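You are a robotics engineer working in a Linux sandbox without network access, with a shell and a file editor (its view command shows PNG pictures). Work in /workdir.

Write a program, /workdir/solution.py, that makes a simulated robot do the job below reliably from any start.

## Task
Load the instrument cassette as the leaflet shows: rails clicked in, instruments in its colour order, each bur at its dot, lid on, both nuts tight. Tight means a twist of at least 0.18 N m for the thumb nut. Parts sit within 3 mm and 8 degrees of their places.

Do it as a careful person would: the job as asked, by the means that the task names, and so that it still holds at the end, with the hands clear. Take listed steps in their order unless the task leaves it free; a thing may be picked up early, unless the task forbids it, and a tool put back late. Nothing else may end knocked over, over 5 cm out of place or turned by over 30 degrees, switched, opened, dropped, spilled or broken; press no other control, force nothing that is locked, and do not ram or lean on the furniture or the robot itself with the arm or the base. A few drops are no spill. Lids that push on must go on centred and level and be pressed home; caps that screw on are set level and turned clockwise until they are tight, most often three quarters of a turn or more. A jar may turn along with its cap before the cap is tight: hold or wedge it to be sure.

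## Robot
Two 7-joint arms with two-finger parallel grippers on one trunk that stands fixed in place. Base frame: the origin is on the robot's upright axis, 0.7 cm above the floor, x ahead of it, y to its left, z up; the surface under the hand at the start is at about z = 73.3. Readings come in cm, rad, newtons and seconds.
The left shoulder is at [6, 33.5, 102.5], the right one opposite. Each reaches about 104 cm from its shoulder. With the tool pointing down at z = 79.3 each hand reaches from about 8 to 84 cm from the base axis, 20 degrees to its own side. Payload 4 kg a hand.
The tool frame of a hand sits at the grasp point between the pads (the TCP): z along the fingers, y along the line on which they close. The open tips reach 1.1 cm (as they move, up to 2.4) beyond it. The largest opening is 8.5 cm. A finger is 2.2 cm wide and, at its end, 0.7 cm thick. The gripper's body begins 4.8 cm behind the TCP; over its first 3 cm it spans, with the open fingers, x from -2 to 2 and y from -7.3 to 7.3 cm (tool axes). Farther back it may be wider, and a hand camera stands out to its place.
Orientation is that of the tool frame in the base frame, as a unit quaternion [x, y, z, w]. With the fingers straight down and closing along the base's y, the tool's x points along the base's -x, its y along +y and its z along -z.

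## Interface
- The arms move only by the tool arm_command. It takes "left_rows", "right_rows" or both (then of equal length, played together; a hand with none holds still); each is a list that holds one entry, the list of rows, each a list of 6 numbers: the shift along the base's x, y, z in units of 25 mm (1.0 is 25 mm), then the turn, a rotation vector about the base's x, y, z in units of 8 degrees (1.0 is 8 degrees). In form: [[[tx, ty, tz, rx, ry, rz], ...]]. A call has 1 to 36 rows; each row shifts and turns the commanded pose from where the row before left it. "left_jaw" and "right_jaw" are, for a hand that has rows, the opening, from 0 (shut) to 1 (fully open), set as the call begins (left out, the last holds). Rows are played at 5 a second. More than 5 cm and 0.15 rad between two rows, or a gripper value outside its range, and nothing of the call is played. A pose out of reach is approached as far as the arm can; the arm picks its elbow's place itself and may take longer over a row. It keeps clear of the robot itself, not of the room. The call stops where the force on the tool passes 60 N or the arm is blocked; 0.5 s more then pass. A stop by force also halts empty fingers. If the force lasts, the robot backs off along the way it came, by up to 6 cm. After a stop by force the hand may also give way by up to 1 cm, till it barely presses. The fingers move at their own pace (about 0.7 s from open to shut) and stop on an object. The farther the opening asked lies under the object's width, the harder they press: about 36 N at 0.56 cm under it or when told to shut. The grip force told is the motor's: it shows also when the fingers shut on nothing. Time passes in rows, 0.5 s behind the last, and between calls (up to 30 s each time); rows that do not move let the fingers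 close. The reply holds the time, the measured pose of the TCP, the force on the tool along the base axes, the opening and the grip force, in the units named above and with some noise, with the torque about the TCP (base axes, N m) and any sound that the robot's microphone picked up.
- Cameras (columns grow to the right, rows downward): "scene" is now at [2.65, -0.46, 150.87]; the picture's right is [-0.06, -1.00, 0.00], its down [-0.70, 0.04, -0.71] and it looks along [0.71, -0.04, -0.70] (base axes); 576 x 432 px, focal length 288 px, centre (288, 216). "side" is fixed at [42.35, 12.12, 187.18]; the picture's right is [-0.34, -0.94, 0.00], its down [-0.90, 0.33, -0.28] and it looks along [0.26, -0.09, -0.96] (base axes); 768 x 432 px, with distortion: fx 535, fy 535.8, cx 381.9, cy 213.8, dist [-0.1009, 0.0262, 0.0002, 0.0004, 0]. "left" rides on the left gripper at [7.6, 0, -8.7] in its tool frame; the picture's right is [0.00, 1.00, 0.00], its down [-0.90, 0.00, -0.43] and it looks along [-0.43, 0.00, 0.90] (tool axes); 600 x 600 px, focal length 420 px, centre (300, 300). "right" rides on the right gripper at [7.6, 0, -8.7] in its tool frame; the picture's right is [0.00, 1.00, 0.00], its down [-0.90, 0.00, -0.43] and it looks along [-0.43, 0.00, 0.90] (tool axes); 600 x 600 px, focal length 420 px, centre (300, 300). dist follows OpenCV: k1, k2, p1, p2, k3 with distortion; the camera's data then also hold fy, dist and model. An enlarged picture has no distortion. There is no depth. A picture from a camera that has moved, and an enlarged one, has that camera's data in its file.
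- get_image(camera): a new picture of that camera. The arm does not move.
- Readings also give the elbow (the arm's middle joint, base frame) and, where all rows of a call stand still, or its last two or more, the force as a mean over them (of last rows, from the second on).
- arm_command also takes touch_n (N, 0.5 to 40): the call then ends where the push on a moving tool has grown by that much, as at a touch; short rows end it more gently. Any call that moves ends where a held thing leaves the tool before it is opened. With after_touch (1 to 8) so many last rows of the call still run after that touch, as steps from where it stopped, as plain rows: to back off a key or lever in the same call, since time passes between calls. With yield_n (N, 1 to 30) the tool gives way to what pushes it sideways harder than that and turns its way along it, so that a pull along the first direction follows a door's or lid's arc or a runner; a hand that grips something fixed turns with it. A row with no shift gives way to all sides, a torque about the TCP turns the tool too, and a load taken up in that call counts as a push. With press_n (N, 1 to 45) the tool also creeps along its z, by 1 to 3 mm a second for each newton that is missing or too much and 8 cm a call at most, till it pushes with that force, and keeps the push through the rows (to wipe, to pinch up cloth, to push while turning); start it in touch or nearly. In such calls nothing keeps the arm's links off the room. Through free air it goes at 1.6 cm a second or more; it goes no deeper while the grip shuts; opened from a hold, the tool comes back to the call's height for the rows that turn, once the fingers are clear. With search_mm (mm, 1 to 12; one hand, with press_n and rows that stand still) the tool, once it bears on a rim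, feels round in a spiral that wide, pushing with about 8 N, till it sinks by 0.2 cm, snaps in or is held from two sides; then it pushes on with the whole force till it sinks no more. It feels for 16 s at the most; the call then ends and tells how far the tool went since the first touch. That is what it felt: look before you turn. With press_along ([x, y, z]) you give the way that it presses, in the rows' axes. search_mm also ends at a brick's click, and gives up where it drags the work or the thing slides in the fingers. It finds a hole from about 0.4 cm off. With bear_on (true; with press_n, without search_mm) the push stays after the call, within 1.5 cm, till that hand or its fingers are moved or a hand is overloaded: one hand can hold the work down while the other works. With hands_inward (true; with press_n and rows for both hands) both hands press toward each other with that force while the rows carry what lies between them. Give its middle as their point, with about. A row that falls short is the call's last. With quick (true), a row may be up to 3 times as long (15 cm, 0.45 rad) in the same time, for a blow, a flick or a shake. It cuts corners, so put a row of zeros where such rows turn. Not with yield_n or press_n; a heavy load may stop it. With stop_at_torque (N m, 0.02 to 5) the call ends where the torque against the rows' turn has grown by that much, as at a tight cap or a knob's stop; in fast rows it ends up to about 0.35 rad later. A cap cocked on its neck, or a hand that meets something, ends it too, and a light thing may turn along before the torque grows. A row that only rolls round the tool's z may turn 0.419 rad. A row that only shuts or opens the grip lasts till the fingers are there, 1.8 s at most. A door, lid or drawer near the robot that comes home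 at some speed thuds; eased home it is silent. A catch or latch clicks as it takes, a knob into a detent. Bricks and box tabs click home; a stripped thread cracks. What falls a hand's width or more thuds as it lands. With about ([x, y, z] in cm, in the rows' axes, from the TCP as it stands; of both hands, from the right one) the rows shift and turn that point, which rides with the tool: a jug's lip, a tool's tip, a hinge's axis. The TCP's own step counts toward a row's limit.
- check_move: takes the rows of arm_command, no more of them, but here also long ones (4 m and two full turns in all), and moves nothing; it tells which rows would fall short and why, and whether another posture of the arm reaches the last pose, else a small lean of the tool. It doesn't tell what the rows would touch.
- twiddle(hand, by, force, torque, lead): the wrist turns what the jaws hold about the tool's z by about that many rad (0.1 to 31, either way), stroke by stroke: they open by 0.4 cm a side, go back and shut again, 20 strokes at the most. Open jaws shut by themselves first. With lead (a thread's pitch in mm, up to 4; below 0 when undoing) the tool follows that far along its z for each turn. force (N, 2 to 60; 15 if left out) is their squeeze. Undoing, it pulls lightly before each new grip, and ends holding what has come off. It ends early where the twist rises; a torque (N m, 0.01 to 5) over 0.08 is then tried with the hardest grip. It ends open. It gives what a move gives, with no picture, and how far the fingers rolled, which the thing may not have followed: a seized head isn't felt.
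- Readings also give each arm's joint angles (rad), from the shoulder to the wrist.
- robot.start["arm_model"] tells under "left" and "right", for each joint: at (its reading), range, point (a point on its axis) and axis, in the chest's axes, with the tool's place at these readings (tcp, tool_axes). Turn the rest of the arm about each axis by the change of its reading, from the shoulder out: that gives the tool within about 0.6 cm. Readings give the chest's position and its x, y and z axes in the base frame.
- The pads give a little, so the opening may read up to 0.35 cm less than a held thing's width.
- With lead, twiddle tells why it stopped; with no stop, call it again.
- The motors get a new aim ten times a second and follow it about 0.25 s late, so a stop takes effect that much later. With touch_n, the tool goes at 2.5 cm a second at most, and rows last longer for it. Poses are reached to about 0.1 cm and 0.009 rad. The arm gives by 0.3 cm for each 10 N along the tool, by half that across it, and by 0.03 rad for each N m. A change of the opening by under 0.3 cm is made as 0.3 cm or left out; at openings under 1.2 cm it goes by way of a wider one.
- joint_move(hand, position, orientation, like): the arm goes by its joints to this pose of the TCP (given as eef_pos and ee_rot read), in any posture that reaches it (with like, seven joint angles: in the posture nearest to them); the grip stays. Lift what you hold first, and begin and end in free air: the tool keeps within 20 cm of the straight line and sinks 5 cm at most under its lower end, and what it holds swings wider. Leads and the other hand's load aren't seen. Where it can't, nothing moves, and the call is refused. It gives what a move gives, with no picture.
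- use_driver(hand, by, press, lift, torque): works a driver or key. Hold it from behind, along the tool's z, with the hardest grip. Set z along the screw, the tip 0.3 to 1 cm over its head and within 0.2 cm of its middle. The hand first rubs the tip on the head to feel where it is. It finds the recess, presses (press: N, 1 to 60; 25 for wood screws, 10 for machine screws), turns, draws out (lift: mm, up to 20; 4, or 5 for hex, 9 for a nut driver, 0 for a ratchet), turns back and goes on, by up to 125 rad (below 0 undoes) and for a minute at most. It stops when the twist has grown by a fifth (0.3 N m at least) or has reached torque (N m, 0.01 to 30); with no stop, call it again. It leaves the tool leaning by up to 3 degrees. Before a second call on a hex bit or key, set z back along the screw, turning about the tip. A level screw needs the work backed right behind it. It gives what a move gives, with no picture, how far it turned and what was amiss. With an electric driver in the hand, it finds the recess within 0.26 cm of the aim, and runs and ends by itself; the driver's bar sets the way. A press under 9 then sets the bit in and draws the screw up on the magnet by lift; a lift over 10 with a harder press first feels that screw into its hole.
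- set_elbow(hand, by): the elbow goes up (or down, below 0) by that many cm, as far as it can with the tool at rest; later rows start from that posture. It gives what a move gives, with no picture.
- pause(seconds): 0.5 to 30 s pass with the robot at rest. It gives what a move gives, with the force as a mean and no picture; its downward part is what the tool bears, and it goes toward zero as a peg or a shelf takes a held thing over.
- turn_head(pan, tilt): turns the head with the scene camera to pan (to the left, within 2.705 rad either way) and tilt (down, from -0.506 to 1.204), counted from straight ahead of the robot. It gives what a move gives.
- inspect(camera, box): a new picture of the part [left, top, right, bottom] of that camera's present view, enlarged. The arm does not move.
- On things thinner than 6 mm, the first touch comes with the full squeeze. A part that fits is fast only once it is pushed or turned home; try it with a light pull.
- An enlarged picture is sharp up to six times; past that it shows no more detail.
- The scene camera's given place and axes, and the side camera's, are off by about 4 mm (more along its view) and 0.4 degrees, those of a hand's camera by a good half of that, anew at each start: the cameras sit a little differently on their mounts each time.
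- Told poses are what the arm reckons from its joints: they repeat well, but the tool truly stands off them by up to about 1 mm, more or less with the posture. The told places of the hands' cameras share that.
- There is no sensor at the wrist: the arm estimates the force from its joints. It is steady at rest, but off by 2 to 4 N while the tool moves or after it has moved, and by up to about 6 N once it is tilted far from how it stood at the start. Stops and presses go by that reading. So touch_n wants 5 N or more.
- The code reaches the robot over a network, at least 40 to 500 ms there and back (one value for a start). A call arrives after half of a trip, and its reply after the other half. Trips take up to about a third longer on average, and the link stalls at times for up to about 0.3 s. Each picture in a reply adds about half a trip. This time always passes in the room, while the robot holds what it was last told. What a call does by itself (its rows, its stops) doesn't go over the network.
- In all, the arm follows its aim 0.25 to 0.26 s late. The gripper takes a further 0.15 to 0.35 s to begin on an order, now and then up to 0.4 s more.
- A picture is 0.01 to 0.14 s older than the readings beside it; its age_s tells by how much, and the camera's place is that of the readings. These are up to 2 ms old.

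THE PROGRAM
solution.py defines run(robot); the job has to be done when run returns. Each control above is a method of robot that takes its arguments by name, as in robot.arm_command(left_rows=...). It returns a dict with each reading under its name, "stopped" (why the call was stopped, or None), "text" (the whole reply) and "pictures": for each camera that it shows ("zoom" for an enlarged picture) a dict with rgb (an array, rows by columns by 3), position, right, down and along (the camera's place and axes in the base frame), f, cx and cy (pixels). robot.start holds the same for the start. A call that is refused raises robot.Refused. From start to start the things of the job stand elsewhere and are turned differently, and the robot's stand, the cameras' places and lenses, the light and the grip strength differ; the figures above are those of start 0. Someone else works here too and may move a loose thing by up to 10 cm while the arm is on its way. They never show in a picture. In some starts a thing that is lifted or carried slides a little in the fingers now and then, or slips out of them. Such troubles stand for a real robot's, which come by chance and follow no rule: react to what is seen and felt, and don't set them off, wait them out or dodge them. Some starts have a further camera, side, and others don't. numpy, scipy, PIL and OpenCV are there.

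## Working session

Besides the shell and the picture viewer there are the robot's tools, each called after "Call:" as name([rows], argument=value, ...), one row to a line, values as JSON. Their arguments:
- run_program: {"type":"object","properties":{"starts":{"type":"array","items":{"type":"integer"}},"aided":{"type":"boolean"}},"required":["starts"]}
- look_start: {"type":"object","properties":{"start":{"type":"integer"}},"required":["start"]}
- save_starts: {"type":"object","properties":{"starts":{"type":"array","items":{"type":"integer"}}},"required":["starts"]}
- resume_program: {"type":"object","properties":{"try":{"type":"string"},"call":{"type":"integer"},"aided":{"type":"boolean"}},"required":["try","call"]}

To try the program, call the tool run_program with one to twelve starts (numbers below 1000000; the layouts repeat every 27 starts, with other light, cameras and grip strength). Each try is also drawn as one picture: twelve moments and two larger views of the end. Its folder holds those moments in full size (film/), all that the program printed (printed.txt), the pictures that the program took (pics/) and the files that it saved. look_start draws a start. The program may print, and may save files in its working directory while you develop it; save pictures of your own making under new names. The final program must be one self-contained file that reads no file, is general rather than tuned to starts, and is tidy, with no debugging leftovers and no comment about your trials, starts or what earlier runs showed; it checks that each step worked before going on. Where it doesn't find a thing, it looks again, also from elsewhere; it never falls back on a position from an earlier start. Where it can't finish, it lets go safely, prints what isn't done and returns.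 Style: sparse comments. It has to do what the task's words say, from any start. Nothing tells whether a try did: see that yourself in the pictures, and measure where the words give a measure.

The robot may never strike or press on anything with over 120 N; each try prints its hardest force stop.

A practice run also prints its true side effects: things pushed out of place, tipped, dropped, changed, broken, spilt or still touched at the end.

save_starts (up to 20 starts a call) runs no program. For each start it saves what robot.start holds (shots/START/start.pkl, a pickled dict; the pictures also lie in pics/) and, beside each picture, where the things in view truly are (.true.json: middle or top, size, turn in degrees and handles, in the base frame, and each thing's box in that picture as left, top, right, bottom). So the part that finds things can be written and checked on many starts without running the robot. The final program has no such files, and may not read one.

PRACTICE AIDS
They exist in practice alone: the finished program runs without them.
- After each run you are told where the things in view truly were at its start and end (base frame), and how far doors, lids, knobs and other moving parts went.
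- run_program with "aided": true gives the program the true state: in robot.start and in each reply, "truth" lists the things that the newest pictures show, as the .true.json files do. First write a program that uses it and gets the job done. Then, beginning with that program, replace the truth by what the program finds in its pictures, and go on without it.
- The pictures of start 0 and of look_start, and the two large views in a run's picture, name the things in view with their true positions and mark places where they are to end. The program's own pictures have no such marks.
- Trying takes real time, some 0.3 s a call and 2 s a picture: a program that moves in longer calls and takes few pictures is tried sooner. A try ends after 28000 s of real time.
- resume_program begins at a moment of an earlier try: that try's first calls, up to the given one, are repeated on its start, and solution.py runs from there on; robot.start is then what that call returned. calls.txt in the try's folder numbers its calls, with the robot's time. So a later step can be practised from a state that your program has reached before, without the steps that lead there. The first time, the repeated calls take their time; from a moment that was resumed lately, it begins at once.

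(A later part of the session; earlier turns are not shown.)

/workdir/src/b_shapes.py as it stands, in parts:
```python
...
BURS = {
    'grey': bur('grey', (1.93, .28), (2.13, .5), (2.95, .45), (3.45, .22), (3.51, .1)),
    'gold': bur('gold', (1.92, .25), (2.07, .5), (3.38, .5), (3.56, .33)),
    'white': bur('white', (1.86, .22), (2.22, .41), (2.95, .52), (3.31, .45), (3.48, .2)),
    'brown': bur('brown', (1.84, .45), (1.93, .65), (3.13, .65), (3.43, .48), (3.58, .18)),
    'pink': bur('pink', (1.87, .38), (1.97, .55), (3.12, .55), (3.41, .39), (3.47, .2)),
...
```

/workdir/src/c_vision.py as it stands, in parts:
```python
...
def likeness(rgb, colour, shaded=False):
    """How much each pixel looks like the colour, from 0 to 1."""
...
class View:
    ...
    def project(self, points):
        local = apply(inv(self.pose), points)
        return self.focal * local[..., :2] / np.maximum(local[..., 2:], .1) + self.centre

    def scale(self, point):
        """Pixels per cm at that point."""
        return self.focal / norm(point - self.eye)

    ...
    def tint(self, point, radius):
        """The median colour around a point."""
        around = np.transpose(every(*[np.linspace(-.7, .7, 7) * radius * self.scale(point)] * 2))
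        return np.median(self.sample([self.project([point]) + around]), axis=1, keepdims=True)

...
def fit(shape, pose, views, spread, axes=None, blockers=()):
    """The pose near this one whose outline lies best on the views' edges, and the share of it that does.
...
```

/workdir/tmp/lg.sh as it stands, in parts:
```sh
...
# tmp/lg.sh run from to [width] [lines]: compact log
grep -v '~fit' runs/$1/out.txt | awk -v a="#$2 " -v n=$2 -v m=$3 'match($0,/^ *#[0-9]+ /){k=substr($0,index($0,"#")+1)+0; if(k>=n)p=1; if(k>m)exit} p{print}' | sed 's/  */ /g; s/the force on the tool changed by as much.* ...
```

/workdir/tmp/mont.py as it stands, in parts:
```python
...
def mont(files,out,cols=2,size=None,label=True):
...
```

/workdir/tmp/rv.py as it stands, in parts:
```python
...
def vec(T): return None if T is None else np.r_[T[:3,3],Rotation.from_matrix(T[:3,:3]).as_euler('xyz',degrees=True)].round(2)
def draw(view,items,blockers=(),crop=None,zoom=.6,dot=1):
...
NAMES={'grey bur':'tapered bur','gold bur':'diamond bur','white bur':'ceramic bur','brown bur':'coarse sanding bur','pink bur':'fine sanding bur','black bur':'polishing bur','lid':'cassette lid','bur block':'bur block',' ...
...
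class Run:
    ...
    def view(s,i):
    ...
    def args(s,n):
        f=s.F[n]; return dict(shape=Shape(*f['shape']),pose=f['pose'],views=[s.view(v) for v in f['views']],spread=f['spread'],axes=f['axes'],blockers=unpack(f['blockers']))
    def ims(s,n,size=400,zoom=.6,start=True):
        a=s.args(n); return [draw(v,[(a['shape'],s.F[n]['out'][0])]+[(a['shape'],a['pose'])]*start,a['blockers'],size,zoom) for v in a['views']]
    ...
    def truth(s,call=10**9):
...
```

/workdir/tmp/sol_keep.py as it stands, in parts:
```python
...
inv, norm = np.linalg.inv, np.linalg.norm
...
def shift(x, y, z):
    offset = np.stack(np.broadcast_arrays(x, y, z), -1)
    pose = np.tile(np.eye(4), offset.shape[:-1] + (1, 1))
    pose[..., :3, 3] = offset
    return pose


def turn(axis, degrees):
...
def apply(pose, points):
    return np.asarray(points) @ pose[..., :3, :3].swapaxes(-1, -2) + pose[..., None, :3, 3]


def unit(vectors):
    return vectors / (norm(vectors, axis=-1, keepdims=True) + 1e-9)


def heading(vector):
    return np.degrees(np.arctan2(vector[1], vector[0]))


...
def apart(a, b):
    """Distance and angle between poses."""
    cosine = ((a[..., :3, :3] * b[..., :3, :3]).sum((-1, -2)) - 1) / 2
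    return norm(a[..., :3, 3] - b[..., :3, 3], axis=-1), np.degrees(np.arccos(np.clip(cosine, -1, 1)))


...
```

```bash
cd /workdir; grep -n '~fit.*gold\|examine gold\|search gold\|survey_board' runs/016_start5/out.txt | awk -F: '{print}' | sed 's/  */ /g' | awk '{print}' | cut -c1-110 | head -60
```

```text
11: > survey_board plain board
66: > survey_board tool board
132: ~fit122 gold [V11] [<73.81 -47.30 75.39 |0.1 83.2 121.0>,0.42]
133: ~fit123 gold [V11] [<73.85 -47.31 75.61 |-10.6 88.5 110.8>,0.41]
134: ~fit124 gold [V11] [<73.71 -47.31 76.18 |-178.6 80.7 -59.2>,0.39]
779: > survey_board tool board
787: ~fit358 gold [V127] [<73.82 -47.25 75.46 |-0.2 82.7 121.6>,0.42]
788: ~fit359 gold [V127] [<73.87 -47.25 75.86 |-167.4 89.4 -44.4>,0.38]
789: ~fit360 gold [V127] [<73.81 -47.31 76.06 |-179.0 79.4 -58.0>,0.38]
790: ~fit361 gold [V127] [<70.76 -42.85 75.13 |-0.0 83.0 -52.1>,0.37]
791: ~fit362 gold [V127] [<70.76 -42.82 75.59 |-179.9 88.4 128.1>,0.38]
792: ~fit363 gold [V127] [<70.69 -42.81 75.31 |-179.9 78.1 128.9>,0.40]
793: > search gold bur
795: ~fit364 gold [V128] [<72.38 -47.81 75.45 |-0.1 82.6 92.9>,0.59]
796: ~fit365 gold [V128] [<72.34 -47.84 75.87 |-179.9 88.2 -87.8>,0.59]
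797: ~fit366 gold [V128] [<72.45 -47.48 75.18 |-180.0 76.8 -92.3>,0.43]
798: ~fit367 gold [V128] [<74.01 -42.50 73.96 |0.0 74.3 -120.0>,0.51]
799: ~fit368 gold [V128] [<73.53 -42.85 75.23 |-179.6 88.9 61.5>,0.28]
800: ~fit369 gold [V128] [<73.50 -42.87 75.66 |-179.9 78.0 61.5>,0.27]
804: ~fit370 gold [V131] [<72.01 -44.45 74.35 |0.6 -0.6 -9.7>,0.98]
805: ~fit371 gold [V131] [<74.74 -42.00 74.85 |-0.4 83.5 -136.8>,0.64]
806: ~fit372 gold [V131] [<74.79 -41.93 75.23 |-177.8 85.5 46.7>,0.67]
807: ~fit373 gold [V131] [<74.64 -42.00 75.04 |-179.9 76.3 48.0>,0.63]
808: ~fit374 gold [V131] [<73.58 -46.69 73.82 |-0.0 83.4 97.1>,0.50]
809: ~fit375 gold [V131] [<73.57 -46.67 74.05 |-179.7 87.2 -84.7>,0.54]
810: ~fit376 gold [V131] [<73.51 -46.59 74.72 |-179.7 74.8 -85.9>,0.50]
811: ~fit377 gold [V131] [<70.34 -45.43 74.37 |-0.1 81.3 30.8>,0.48]
812: ~fit378 gold [V131] [<70.38 -45.44 74.79 |179.5 86.5 -148.3>,0.49]
813: ~fit379 gold [V131] [<70.40 -45.36 75.64 |180.0 74.1 -149.6>,0.55]
814: > examine gold bur
823: ~fit380 gold [V135] [<59.67 1.50 75.33 |0.0 82.8 79.0>,0.56]
824: ~fit381 gold [V135] [<59.77 1.42 75.57 |-180.0 87.9 -97.6>,0.62]
825: ~fit382 gold [V135] [<59.71 1.47 75.68 |-180.0 76.9 -98.5>,0.60]
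826: ~fit383 gold [V135] [<56.76 -3.74 74.51 |0.2 84.2 62.1>,0.41]
827: ~fit384 gold [V135] [<56.71 -3.66 74.68 |179.8 87.5 -118.4>,0.49]
828: ~fit385 gold [V135] [<56.80 -3.64 75.11 |-180.0 77.0 -117.3>,0.52]
829: ~fit386 gold [V135] [<57.04 -0.73 75.57 |0.2 79.5 -83.7>,0.61]
830: ~fit387 gold [V135] [<56.97 -1.12 74.98 |-179.8 87.3 95.9>,0.60]
831: ~fit388 gold [V135] [<57.07 -0.94 76.38 |180.0 77.9 96.3>,0.58]
832: ~fit389 gold [V135] [<58.08 -0.11 74.72 |2.6 85.7 -101.5>,0.57]
833: ~fit390 gold [V135] [<58.10 -0.21 75.17 |177.6 85.1 73.1>,0.58]
834: ~fit391 gold [V135] [<58.14 -0.30 75.30 |179.6 74.4 72.2>,0.55]
835: ~fit392 gold [V135] [<56.55 -5.10 74.23 |-0.2 82.2 70.6>,0.65]
836: ~fit393 gold [V135] [<56.63 -5.21 74.61 |-177.1 89.1 -104.7>,0.64]
837: ~fit394 gold [V135] [<56.68 -5.12 75.04 |-179.6 78.4 -106.0>,0.63]
838: ~fit395 gold [V135] [<59.02 0.05 74.60 |-0.1 83.3 77.6>,0.57]
839: ~fit396 gold [V135] [<59.06 0.01 75.27 |-179.1 86.6 -101.0>,0.58]
840: ~fit397 gold [V135] [<59.06 -0.04 75.26 |-179.9 75.9 -99.7>,0.56]
841: ~fit398 gold [V135] [<58.53 -1.76 74.73 |-0.3 85.7 81.3>,0.61]
842: ~fit399 gold [V135] [<58.57 -1.82 74.99 |180.0 89.1 -97.6>,0.64]
843: ~fit400 gold [V135] [<58.48 -1.57 75.18 |-179.9 75.2 -98.6>,0.52]
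844: ~fit401 gold [V135] [<60.33 4.70 74.36 |0.0 84.7 -112.1>,0.43]
845: ~fit402 gold [V135] [<60.38 4.64 74.72 |-179.9 86.5 67.2>,0.39]
846: ~fit403 gold [V135] [<60.34 4.57 75.20 |-180.0 76.8 67.1>,0.42]
848: ~fit404 gold [V136] [<72.07 -44.44 74.28 |1.2 1.0 -9.7>,1.00]
849: ~fit405 gold [V136] [<69.77 -46.42 73.83 |-1.0 84.7 60.3>,0.53]
850: ~fit406 gold [V136] [<69.84 -46.52 74.33 |-178.8 85.7 -115.7>,0.49]
851: ~fit407 gold [V136] [<70.04 -46.49 74.66 |179.9 74.4 -111.5>,0.51]
852: ~fit408 gold [V136] [<70.56 -41.55 74.15 |0.9 85.2 -70.4>,0.53]
853: ~fit409 gold [V136] [<70.62 -41.49 74.39 |-179.8 88.3 107.7>,0.54]
```

```bash
cd /workdir; cat > tmp/w1.py <<'E'
exec(open('tmp/rv.py').read())
R=Run('016_start5')
pose=R.F[404]['out'][0]; sh=BURS['gold']; ims=[]
for i in (11,127,128,131,132,136):
    v=R.view(i); t=v.tint(apply(pose,sh.centres[:1])[0],.4); print(i,t.ravel(),cv2.cvtColor(t,cv2.COLOR_RGB2HSV).ravel(),likeness(t,'gold').item(),unit(v.eye-pose[:3,3]))
    ims.append(draw(v,[(sh,pose)],(),300,1.2))
R=Run('016_start8')
for n in (889,893,895): print(n,R.F[n]['call'],vec(R.F[n]['pose']),vec(R.F[n]['out'][0]),R.F[n]['out'][1]); ims+=R.ims(n,300,1)
print(R.truth(798).get('thumb nut'))
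mont(ims,'tmp/o.png',5)
E
python3 tmp/w1.py | cut -c1-400
```

```text
11 [1.06 1.03 0.66] [55.22  0.37  1.06] 0.0 [-0.17  0.25  0.95]
127 [1.04 1.   0.64] [54.67  0.38  1.04] 0.0 [-0.19  0.25  0.95]
128 [0. 0. 0.] [0. 0. 0.] 0.0 [-0.26  0.33  0.9 ]
131 [0.81 0.65 0.3 ] [41.09  0.63  0.81] 1.0 [-0.31 -0.19  0.93]
132 [1.08 1.08 0.64] [59.86  0.41  1.08] 0.0 [-0.01 -0.01  1.  ]
136 [0.67 0.53 0.21] [41.51  0.68  0.67] 1.0 [ 0.22 -0.19  0.96]
889 795 [ 50.7   10.2   77.97  -0.   -77.   -90.  ] [ 51.16  10.05  78.45   0.11 -78.62 -82.8 ] 0.29587615
893 795 [ 50.7   10.2   77.97  -0.   -77.   -90.  ] [ 51.24  10.09  78.4   -0.01 -77.91 -81.47] 0.3039124
895 798 [ 50.7   13.59  75.56   0.     0.45 -76.78] [ 50.71  13.79  75.57   0.     0.45 -76.79] 0.34688964
[{'name': 'thumb nut', 'centre': [50.8, 13.4, 77.1], 'size': [2.6, 2.6, 4.0], 'yaw': 175.0, 'tilt': 0, 'foot_top_z': [75.1, 79.1]}, {'name': 'thumb nut', 'centre': [55.8, 13.0, 77.1], 'size': [2.6, 2.6, 4.0], 'yaw': 175.0, 'tilt': 0, 'foot_top_z': [75.1, 79.1]}]
```

View /workdir/tmp/o.png

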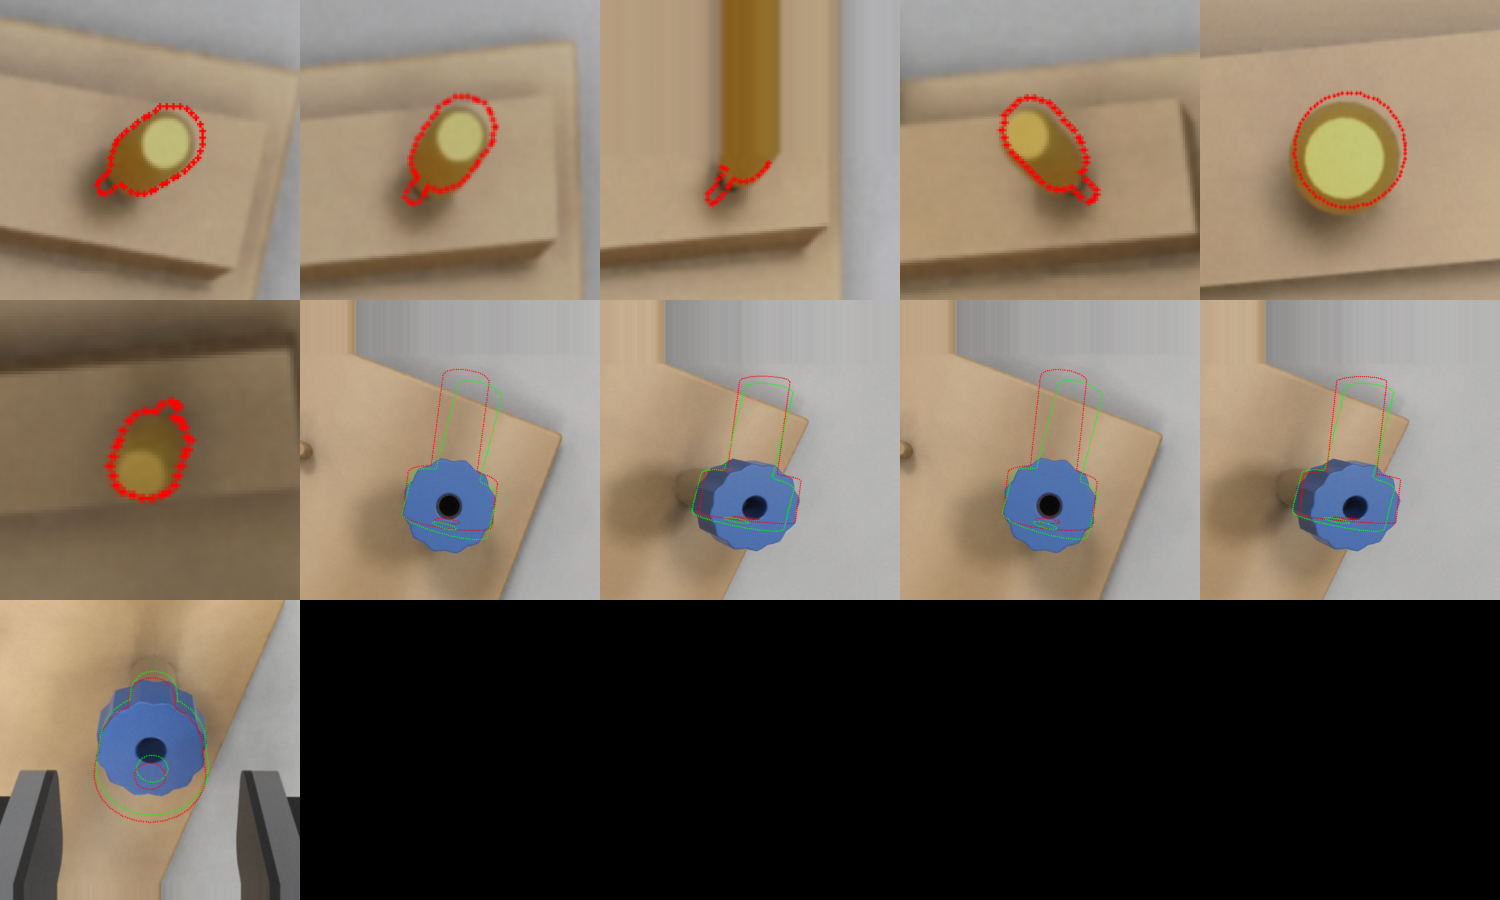

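```bash
cd /workdir; cat > tmp/w3.py <<'E'
exec(open('tmp/rv.py').read())
ims=[]
for d in sorted(glob.glob('runs/01[456]_start*')):
    R=Run(d[5:]); T=R.truth(40); z=T['instrument cassette'][0]['foot_top_z'][0]; o=[]
    for n,f in enumerate(R.F[:150]):
        if 'spread' in f and f['spread']==(.25,.25,.3,0,0,0):
            g=[x for x in R.F[:n] if 'grid' in x][-1]['out']
            e=(inv(f['pose'])@f['out'][0])[:3,3]; ch=f['pose']@inv(f['out'][0])
            o.append(f"{e} s{f['out'][1]:.2f} raw {g[2,3]-z:+.2f} corr {(ch@g)[2,3]-z:+.2f}")
            if d.endswith('016_start8'): ims+=[cv2.resize(draw(v,[(R.args(n)['shape'],f['out'][0])]),(380,380)) for v in R.args(n)['views']]
    print(d[5:],*o,sep=' | ')
mont(ims,'tmp/o.png',4)
E
python3 tmp/w3.py | cut -c1-200
```

```text
014_start1 | [ 0.17 -0.07 -0.44] s0.95 raw +0.40 corr -0.07 | [0.06 0.02 0.05] s0.88 raw -0.15 corr -0.11
014_start9 | [ 0.05  0.19 -0.15] s0.91 raw +0.23 corr +0.07 | [-0.22  0.21  0.14] s0.90 raw -0.17 corr +0.02
015_start1 | [ 0.14 -0.08 -0.45] s0.96 raw +0.41 corr -0.07 | [0.06 0.   0.06] s0.89 raw -0.17 corr -0.12
015_start13 | [ 0.22  0.19 -0.64] s0.96 raw +0.62 corr -0.06 | [ 0.01 -0.02  0.09] s0.89 raw -0.09 corr -0.02
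015_start16 | [-0.17  0.04  0.14] s0.92 raw -0.16 corr +0.01 | [-0.02  0.18 -0.25] s0.96 raw +0.21 corr -0.04
015_start17 | [-0.02  0.34 -0.13] s0.95 raw +0.19 corr +0.07 | [ 0.1   0.06 -0.63] s1.00 raw +0.66 corr +0.02
015_start19 | [ 0.14  0.09 -0.37] s0.93 raw +0.43 corr +0.04 | [-0.07  0.05  0.15] s0.90 raw -0.08 corr +0.08
015_start20 | [-0.29 -0.03  0.26] s0.90 raw -0.31 corr +0.01 | [-0.2  -0.03  0.01] s0.90 raw +0.00 corr +0.05
015_start3 | [ 0.11  0.06 -0.36] s0.94 raw +0.42 corr +0.04 | [-0.12 -0.09  0.27] s0.88 raw -0.42 corr -0.13
015_start6 | [-0.06  0.15  0.2 ] s0.87 raw -0.15 corr +0.06 | [-0.25  0.21 -0.41] s0.99 raw +0.32 corr -0.02
015_start9 | [ 0.05  0.15 -0.17] s0.91 raw +0.23 corr +0.06 | [-0.22  0.21  0.15] s0.89 raw -0.16 corr +0.03
016_start0 | [-0.03  0.19 -0.23] s0.84 raw +0.18 corr -0.03 | [ 0.1  -0.11  0.04] s0.90 raw +0.06 corr +0.07
016_start10 | [ 0.09  0.02 -0.33] s0.93 raw +0.32 corr -0.02 | [-0.    0.21  0.2 ] s0.87 raw -0.19 corr +0.01
016_start11 | [ 0.34  0.06 -0.29] s0.92 raw +0.32 corr -0.04 | [-0.23  0.2   0.11] s0.92 raw -0.25 corr -0.09
016_start13 | [ 0.22  0.18 -0.63] s0.97 raw +0.61 corr -0.05 | [ 0.03 -0.04  0.07] s0.90 raw -0.05 corr -0.00
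016_start17 | [ 0.    0.36 -0.18] s0.95 raw +0.20 corr +0.03 | [ 0.13  0.06 -0.63] s1.00 raw +0.66 corr +0.01
016_start2 | [0.05 0.09 0.12] s0.90 raw -0.06 corr +0.04 | [-0.08 -0.13  0.08] s0.89 raw -0.08 corr +0.02
016_start4 | [-0.    0.21 -0.34] s0.96 raw +0.25 corr -0.09 | [-0.03 -0.03  0.  ] s0.91 raw -0.05 corr -0.04
016_start5 | [ 0.13  0.15 -0.25] s0.92 raw +0.23 corr -0.04 | [ 0.11 -0.17 -0.13] s0.92 raw +0.06 corr -0.09
016_start7 | [-0.03 -0.2   0.14] s0.88 raw -0.08 corr +0.06 | [ 0.2   0.11 -0.12] s0.85 raw +0.26 corr +0.10
016_start8 | [ 0.1   0.13 -0.17] s0.73 raw +0.77 corr +0.58 | [-0.04 -0.15 -0.17] s0.95 raw +0.19 corr +0.04
```

View /workdir/tmp/o.png

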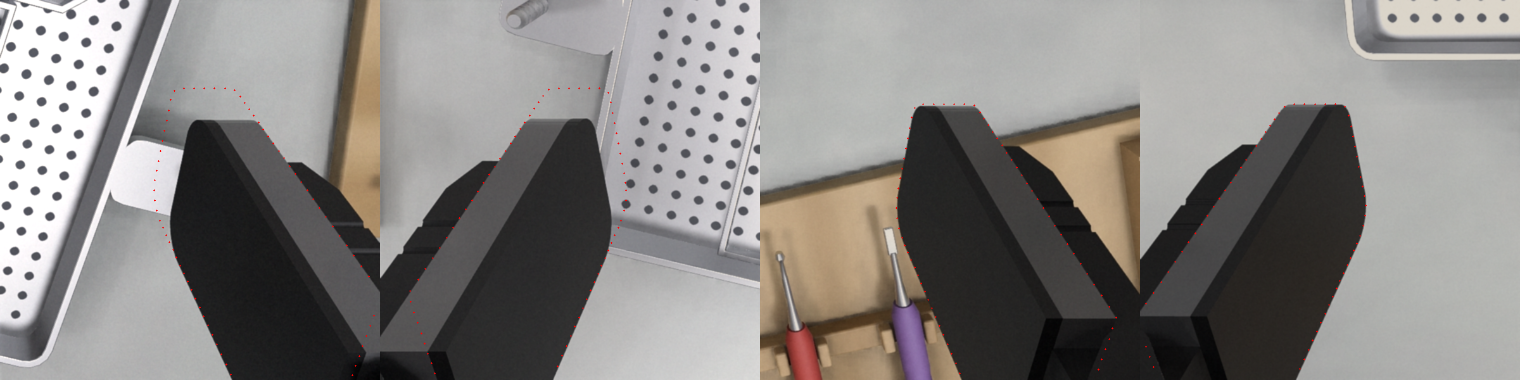

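```bash
cd /workdir; cat > tmp/w3.py <<'E'
exec(open('tmp/rv.py').read())
bad={}
for d in sorted(glob.glob('runs/016_start*')):
    R=Run(d[5:])
    for n,f in enumerate(R.F[:150]):
        if 'spread' in f and f['spread']==(.25,.25,.3,0,0,0):
            a=R.args(n); good,s0=max((fit(a['shape'],a['pose']@shift(0,0,z),a['views'],a['spread']) for z in (-.8,0,.8)),key=lambda r:r[1]); o=[]
            for z in (-1.3,-.7,.7,1.3):
                st=good@shift(*np.random.normal(0,.25,2),z)
                r=[fit(a['shape'],st@shift(0,0,k),a['views'],(.3,.3,.4,0,0,0)) for k in (0,-.7,.7)]
                p,s=max(r,key=lambda r:r[1]); o.append(f'{apart(p,good)[0]:.2f}/{s:.2f}')
            print(d[5:],(inv(a['pose'])@good)[:3,3],round(s0,2),*o)
E
python3 tmp/w3.py | cut -c1-200
```

```text
016_start0 [-0.03  0.2  -0.22] 0.84 0.01/0.83 0.01/0.84 0.12/0.88 0.01/0.82
016_start0 [ 0.1  -0.11  0.04] 0.88 0.00/0.89 0.00/0.88 0.01/0.90 0.71/0.68
016_start10 [ 0.09  0.01 -0.33] 0.92 0.01/0.93 0.01/0.92 0.01/0.91 0.01/0.92
016_start10 [0.01 0.2  0.21] 0.88 0.01/0.87 0.01/0.87 0.01/0.88 1.04/0.44
016_start11 [ 0.34  0.06 -0.28] 0.91 0.01/0.90 0.07/0.96 0.01/0.92 0.02/0.90
016_start11 [-0.23  0.21  0.12] 0.91 0.01/0.91 0.01/0.92 0.01/0.92 0.02/0.91
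016_start13 [ 0.22  0.18 -0.63] 0.97 0.01/0.98 0.02/0.98 0.01/0.98 0.01/0.98
016_start13 [ 0.04 -0.05  0.05] 0.9 0.01/0.90 0.02/0.89 0.01/0.90 0.97/0.57
016_start17 [ 0.    0.35 -0.17] 0.96 0.01/0.96 0.01/0.96 0.01/0.96 0.00/0.95
016_start17 [ 0.13  0.06 -0.63] 1.0 0.00/1.00 0.00/1.00 0.00/1.00 0.00/1.00
016_start2 [0.05 0.1  0.12] 0.9 0.02/0.90 0.02/0.90 0.01/0.90 0.71/0.79
016_start2 [-0.09 -0.13  0.09] 0.89 0.02/0.89 0.02/0.89 0.01/0.89 0.01/0.89
016_start4 [-0.    0.22 -0.34] 0.96 0.01/0.97 0.00/0.96 0.02/0.97 0.01/0.96
016_start4 [-0.02 -0.04  0.  ] 0.9 0.00/0.92 0.01/0.92 0.01/0.92 0.00/0.92
016_start5 [ 0.14  0.15 -0.26] 0.92 0.01/0.91 0.00/0.92 0.01/0.92 0.02/0.91
016_start5 [ 0.11 -0.17 -0.13] 0.92 0.01/0.92 0.01/0.92 0.01/0.92 0.00/0.91
016_start7 [-0.03 -0.2   0.14] 0.88 0.01/0.89 0.01/0.89 0.01/0.88 0.01/0.88
016_start7 [ 0.2   0.11 -0.03] 0.88 0.10/0.84 0.00/0.89 0.00/0.88 0.09/0.88
016_start8 [ 0.1   0.14 -0.82] 1.0 0.01/0.99 0.00/1.00 0.01/1.00 0.01/0.99
016_start8 [-0.03 -0.14 -0.18] 0.95 0.00/0.95 0.01/0.95 0.02/0.94 0.01/0.95
```

```bash
cd /workdir; ls runs/016_start7; cat > tmp/end.py <<'E'
exec(open('tmp/rv.py').read())
for d in sorted(glob.glob(f'runs/{sys.argv[1]}_start*')):
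    R=Run(d[5:]); T=R.truth(); c=T['instrument cassette'][0]
    lid=T['cassette lid'][0]
    n=sorted(T['thumb nut'],key=lambda t:t['centre'][1]); yaw=c['yaw']+90
    yaw=(yaw+90)%180-90
    C=shift(*c['centre'][:2],c['foot_top_z'][0])@turn('z',yaw); o=[]
    for name in ['silicone rail','bur block','packing spatula','edge lifter','groove file','small curette','blunt probe','cassette lid']:
        for t in sorted(T[name],key=lambda t:t['centre'][1]):
            p=apply(inv(C),[t['centre']])[0]; o.append(f"{p[0]:.1f},{p[1]:+.2f},{p[2]:.1f},{(t['yaw']-c['yaw']+45)%90-45:.0f}")
    print(d[-7:],*o,sep=' | ')
print([(n,T[n][0]['size']) for n in ['packing spatula','edge lifter','groove file','small curette','blunt probe']])
E
python3 tmp/end.py 016
```

```text
calls.txt
film
film.png
fits.pkl
log.pkl
out.txt
pics
printed.txt
solution.pyTraceback (most recent call last):
  File "/workdir/tmp/end.py", line 5, in <module>
    n=sorted(T['thumb nut'],key=lambda t:t['centre'][1]); yaw=c['yaw']+90
             ~^^^^^^^^^^^^^
KeyError: 'thumb nut'
```

```bash
cd /workdir; sed -i "s/n=sorted(T\['thumb nut'\],key=lambda t:t\['centre'\]\[1\]); //" tmp/end.py; python3 tmp/end.py 016
```

```text
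_start0 | -1.7,-3.92,1.4,0 | -1.8,+4.07,1.4,0 | 5.8,-0.29,1.3,0 | 2.8,+0.14,1.7,0 | 0.6,+0.09,1.7,0 | -1.7,-0.07,1.7,0 | -3.9,-0.12,1.7,0 | -6.2,+0.03,1.7,0 | 0.1,+0.02,4.4,0
start10 | -1.7,-4.00,1.4,0 | -1.7,+3.94,1.4,0 | 5.8,-0.50,1.2,0 | 2.8,-0.11,1.7,0 | 0.6,-0.04,1.7,0 | -1.7,+0.02,1.7,0 | -3.9,-0.01,1.7,0 | -6.2,+0.05,1.7,0 | 0.1,-0.09,4.3,0
start11 | -1.8,-3.94,1.4,0 | -1.7,+4.06,1.4,0 | 5.8,-0.40,1.2,0 | 2.8,+0.00,1.7,0 | 0.5,-0.07,1.7,0 | -1.8,-0.01,1.7,0 | -3.9,+0.07,1.7,0 | -6.2,+0.03,1.7,0 | 0.1,-0.03,4.3,0
start13 | -1.7,-3.97,1.4,0 | -1.7,+4.05,1.4,0 | 5.8,-0.36,1.2,0 | 2.8,-0.13,1.7,0 | 0.6,-0.17,1.7,0 | -1.7,-0.07,1.7,0 | -4.0,-0.16,1.7,0 | -6.2,+0.07,1.7,0 | 0.1,+0.04,4.3,0
start17 | -1.6,-4.05,1.4,0 | -1.7,+4.00,1.4,0 | 5.8,-0.41,1.3,0 | 2.9,-0.10,1.7,0 | 0.5,+0.15,1.7,0 | -1.7,-0.02,1.7,0 | -3.9,-0.09,1.7,0 | -6.1,+0.04,1.7,0 | 0.1,-0.11,4.4,0
_start2 | -1.6,-3.95,1.4,0 | -1.7,+3.96,1.4,0 | 5.9,-0.31,1.2,0 | 2.9,-0.10,1.7,0 | 0.6,-0.02,1.7,0 | -1.7,-0.04,1.7,0 | -3.9,-0.16,1.7,0 | -6.2,-0.08,1.7,0 | 0.1,-0.00,4.3,0
_start4 | -1.7,-4.04,1.4,0 | -1.8,+3.96,1.4,0 | 5.8,-0.50,1.2,0 | 2.8,-0.10,1.7,0 | 0.5,-0.12,1.7,0 | -1.7,-0.24,1.7,0 | -3.9,-0.06,1.7,0 | -6.2,-0.08,1.7,0 | 0.1,-0.10,4.3,0
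_start5 | -1.7,-4.03,1.4,0 | -1.7,+3.97,1.4,-1 | 5.8,-0.54,1.2,-1 | 2.8,-0.05,1.7,0 | 0.6,-0.20,1.7,0 | -1.8,-0.11,1.7,0 | -3.9,-0.04,1.7,0 | -6.2,-0.01,1.7,-1 | 0.1,-0.06,4.3,0
_start7 | -1.7,-3.94,1.4,0 | -1.7,+4.04,1.4,0 | 5.7,-0.42,1.3,0 | 2.8,-0.12,1.7,0 | 0.5,-0.09,1.7,0 | -1.7,+0.04,1.7,0 | -4.0,-0.03,1.7,0 | -6.3,+0.10,1.7,0 | 0.0,+0.00,4.4,-1
_start8 | -1.6,-4.05,1.4,0 | -1.7,+4.00,1.4,0 | 5.8,-0.41,1.3,0 | 2.8,-0.17,1.7,0 | 0.7,-0.13,1.7,0 | -1.6,-0.12,1.7,0 | -3.9,-0.31,1.7,0 | -6.2,-0.01,1.7,1 | 0.1,+0.03,4.4,0
[('packing spatula', [17.2, 1.0, 1.0]), ('edge lifter', [17.2, 1.0, 1.0]), ('groove file', [17.2, 1.0, 1.0]), ('small curette', [17.2, 1.0, 1.0]), ('blunt probe', [17.2, 1.0, 1.0])]
```

```bash
cd /workdir; a=$(grep -n '> take green' runs/016_start4/out.txt | cut -d: -f1); sed -n "$a,+32p" runs/016_start4/out.txt | sed 's/  */ /g; s/the force on the tool changed by as much.*/TOUCH/' | grep -v views_of | cut -c1-170
```

```text
 > take green instrument
 #170 328s r rows=7 jaw=0.41 [ 49.61 -29.45 81.18] F [-0.7 0.9 -0.1] w 3.51 0.0 
 ~fit326 green [V75] [<49.63 -29.29 76.69 |0.0 0.4 85.2>,1.00]
 #172 330s r rows=5 jaw=0.24 [ 49.6 -29.21 80.15] F [-0.4 0. 0.1] w 1.99 0.0 
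 #173 333s r rows=7 touch_n=8 [ 49.65 -29.28 78.59] F [0.2 0.2 0.6] w 1.99 0.1 
 #174 335s r rows=3 jaw=0.00 [ 49.65 -29.29 78.62] F [0. 0.3 1.6] w 0.97 40.7 
 #175 337s r rows=6 [ 49.74 -29.32 80.23] F [-1.5 0.5 0.1] w 0.97 40.9 
 > insert green instrument
 grid327 V76 <60.22 -3.09 74.85 |-0.1 0.1 2.4> d<-0.04 -0.09 0.09 |-0.1 0.1 0.1>
 #177 342s r rows=16 [58.56 -3.1 80.43] F [-0.3 -0.1 -0.1] w 0.97 41.1 rel -0.03 -0.00 2.09 |-0.3 0.0 0.1
 > measure_grip right
 grid328 V77 <60.23 -2.98 74.75 |-0.1 -0.2 2.3> d<-0.02 0.01 -0.01 |-0.1 -0.2 0.0>
 grid329 V79 <60.22 -3.09 74.85 |-0.1 0.1 2.4> d<-0.01 -0.11 0.10 |-0.1 0.1 0.1>
 ~fit330 green [V78,V80] [<58.58 -3.08 78.49 |-0.6 -0.5 92.6>,0.91]
 #182 346s r rows=3 [58.52 -2.99 80.03] F [ 0.3 0.1 -0.7] w 0.97 41.0 rel 0.07 0.02 1.69 |-0.0 -0.1 -0.2
 #183 348s r rows=3 [58.54 -3.06 79.72] F [-1.4 -0.1 -0.6] w 0.97 40.9 rel -0.02 0.00 1.38 |0.1 0.3 0.1
 #184 351s r rows=8 [58.57 -3.1 78.89] F [ 0. -0.3 0.3] w 0.97 40.5 rel -0.05 -0.03 0.55 |-0.0 0.2 0.1
 #185 353s r rows=7 [58.56 -3.08 78.29] F [-0.7 -0.8 3.3] w 0.97 41.0 rel -0.03 -0.02 -0.05 |0.0 -0.0 0.1
 #186 356s r rows=12 touch_n=25 [58.55 -3.07 77.98] F [-1.7 -0.1 2.4] w 0.97 40.6 rel -0.01 -0.01 -0.36 |0.0 -0.0 0.1 stopped in row 9 (right hand): TOUCH
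 #187 358s r rows=3 jaw=0.16 [58.39 -3.08 78.01] F [-3.5 -0.2 1.8] w 1.29 0.1 
 #188 360s r rows=6 [58.57 -3.08 79.95] F [-0.5 -1.5 -0.8] w 1.33 0.0 
 #189 362s r rows=6 [58.54 -3.11 85.18] F [-1. 0.9 0. ] w 1.33 0.1 
 > secure green instrument right
 > check green instrument right
 grid331 V81 <60.27 -2.99 74.75 |-0.1 -0.1 2.3> d<0.04 -0.01 -0.00 |-0.1 -0.1 -0.0>
 grid332 V83 <60.21 -3.10 74.85 |-0.1 0.1 2.4> d<-0.06 -0.11 0.10 |-0.1 0.1 0.1>
 ~fit333 green [V82,V84] [<58.55 -3.15 76.38 |0.1 0.6 92.2>,0.94]
 > offset green instrument
 < offset [0.10,0.07,0.60] 0.0s
```

```bash
cd /workdir; cat > tmp/w1.py <<'E'
exec(open('tmp/rv.py').read())
R=Run('016_start4'); ims=[]
for n in (326,330,333):
    a=R.args(n); pose=R.F[n]['out'][0]
    for v in a['views']:
        im=draw(v,[(a['shape'],pose)],a['blockers'],dot=0)
        for e in (-5.3,5.3):
            c=v.project(apply(pose,[(e,0,0)]))[0]; r=int(1.3*v.scale(pose[:3,3]))
            ims.append(cv2.resize(cv2.getRectSubPix(im,(2*r,2*r),tuple(map(float,c.round()+.5))),(300,300),interpolation=cv2.INTER_NEAREST))
mont(ims,'tmp/o.png',5)
E
python3 tmp/w1.py | cut -c1-400
```

```text
(no output)
```

View /workdir/tmp/o.png

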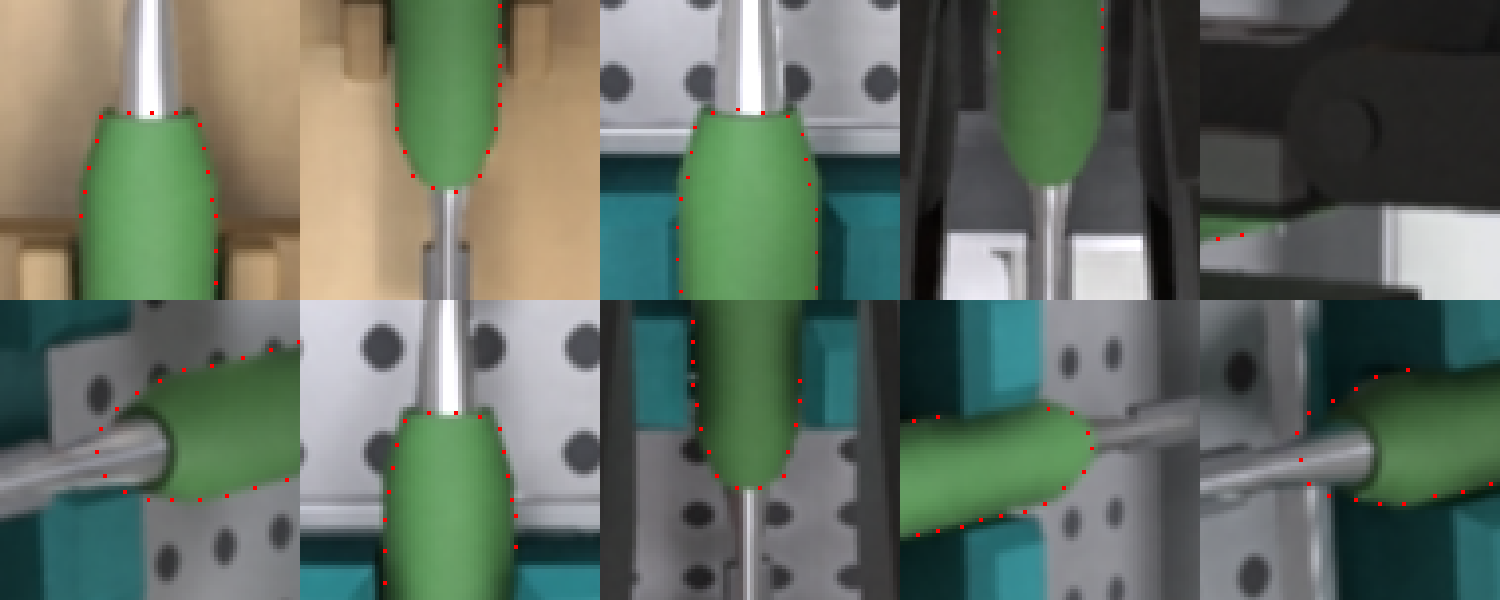

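```bash
cd /workdir; cat > tmp/end2.py <<'E'
exec(open('tmp/rv.py').read())
A=[]
for d in sorted(glob.glob(f'runs/{sys.argv[1]}_start*')):
    R=Run(d[5:]); o=[]
    for col in ('orange','purple','green','yellow','red'):
        ns=[n for n,f in enumerate(R.F) if 'shape' in f and f['shape'][0][0]==col and f['spread']==(.1,.1,.25,1.5,1.5,.5)]; e=[]
        for n in ns[-2:]:
            g=[f for f in R.F[:n] if 'grid' in f][-1]['pose']; T=R.truth(R.F[n]['call']); c=T['instrument cassette'][0]
            C=shift(*c['centre'][:2],0)@turn('z',heading(g[:3,0]))
            e+=[(inv(g)@R.F[n]['out'][0])[1,3],apply(inv(C),[T[NAMES[col+' instrument']][0]['centre']])[0,1]]
        o.append(' '.join(f'{x:+.2f}' for x in e)); A.append(e)
    print(d[-7:],*o,sep=' | ')
A=np.array(A); print(A.mean(0),A.std(0),(A[:,0]-A[:,1]).std(),(A[:,0]-A[:,2]).std(),(A[:,2]-A[:,3]).std())
E
python3 tmp/end2.py 016
```

```text
_start0 | +0.06 +0.03 +0.11 +0.14 | -0.02 -0.02 +0.02 -0.01 | -0.05 -0.08 -0.05 -0.07 | -0.11 -0.11 -0.11 -0.10 | +0.02 -0.06 +0.04 -0.06
start10 | -0.02 +0.01 -0.03 -0.00 | +0.01 +0.06 -0.01 -0.04 | +0.04 +0.01 +0.04 +0.01 | +0.03 +0.06 +0.01 -0.03 | +0.05 +0.11 +0.07 +0.01
start11 | -0.01 -0.01 -0.00 +0.02 | -0.08 -0.07 -0.06 -0.07 | -0.05 -0.06 -0.04 -0.06 | -0.05 -0.02 -0.02 -0.05 | -0.04 -0.00 -0.03 -0.01
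start13 | -0.17 -0.12 -0.15 -0.22 | -0.15 -0.21 -0.16 -0.17 | -0.10 -0.17 -0.09 -0.13 | -0.17 -0.25 -0.17 -0.25 | +0.01 +0.02 +0.04 +0.01
start17 | -0.12 -0.11 -0.11 -0.12 | +0.08 +0.15 +0.20 +0.14 | +0.01 -0.02 +0.01 -0.01 | -0.09 -0.07 -0.08 -0.07 | +0.04 -0.03 +0.04 -0.02
_start2 | -0.10 -0.12 -0.09 -0.12 | -0.05 -0.12 -0.01 -0.03 | -0.05 -0.13 -0.06 -0.13 | -0.15 -0.13 -0.11 -0.14 | -0.03 -0.04 -0.01 -0.04
_start4 | -0.02 -0.02 -0.09 -0.01 | -0.02 -0.02 -0.04 -0.02 | -0.09 -0.13 -0.16 -0.13 | +0.02 -0.04 -0.04 -0.04 | +0.03 +0.05 -0.01 +0.05
_start5 | -0.08 -0.13 -0.04 -0.03 | -0.15 -0.20 -0.14 -0.20 | -0.11 -0.09 -0.09 -0.09 | -0.09 -0.16 -0.09 -0.17 | -0.01 -0.05 +0.02 -0.02
_start7 | -0.08 +0.01 -0.06 -0.11 | -0.12 +0.01 -0.09 -0.19 | -0.06 +0.01 -0.03 -0.09 | -0.07 -0.05 -0.05 -0.14 | +0.05 +0.07 +0.07 -0.02
_start8 | -0.05 -0.18 -0.11 -0.11 | -0.09 -0.16 -0.15 -0.16 | -0.08 -0.12 -0.11 -0.12 | -0.10 -0.23 -0.22 -0.20 | -0.04 +0.01 +0.04 +0.01
[-0.05 -0.06 -0.04 -0.07] [0.06 0.09 0.08 0.08] 0.053053178149097685 0.0385054611568134 0.03950021863394516
```

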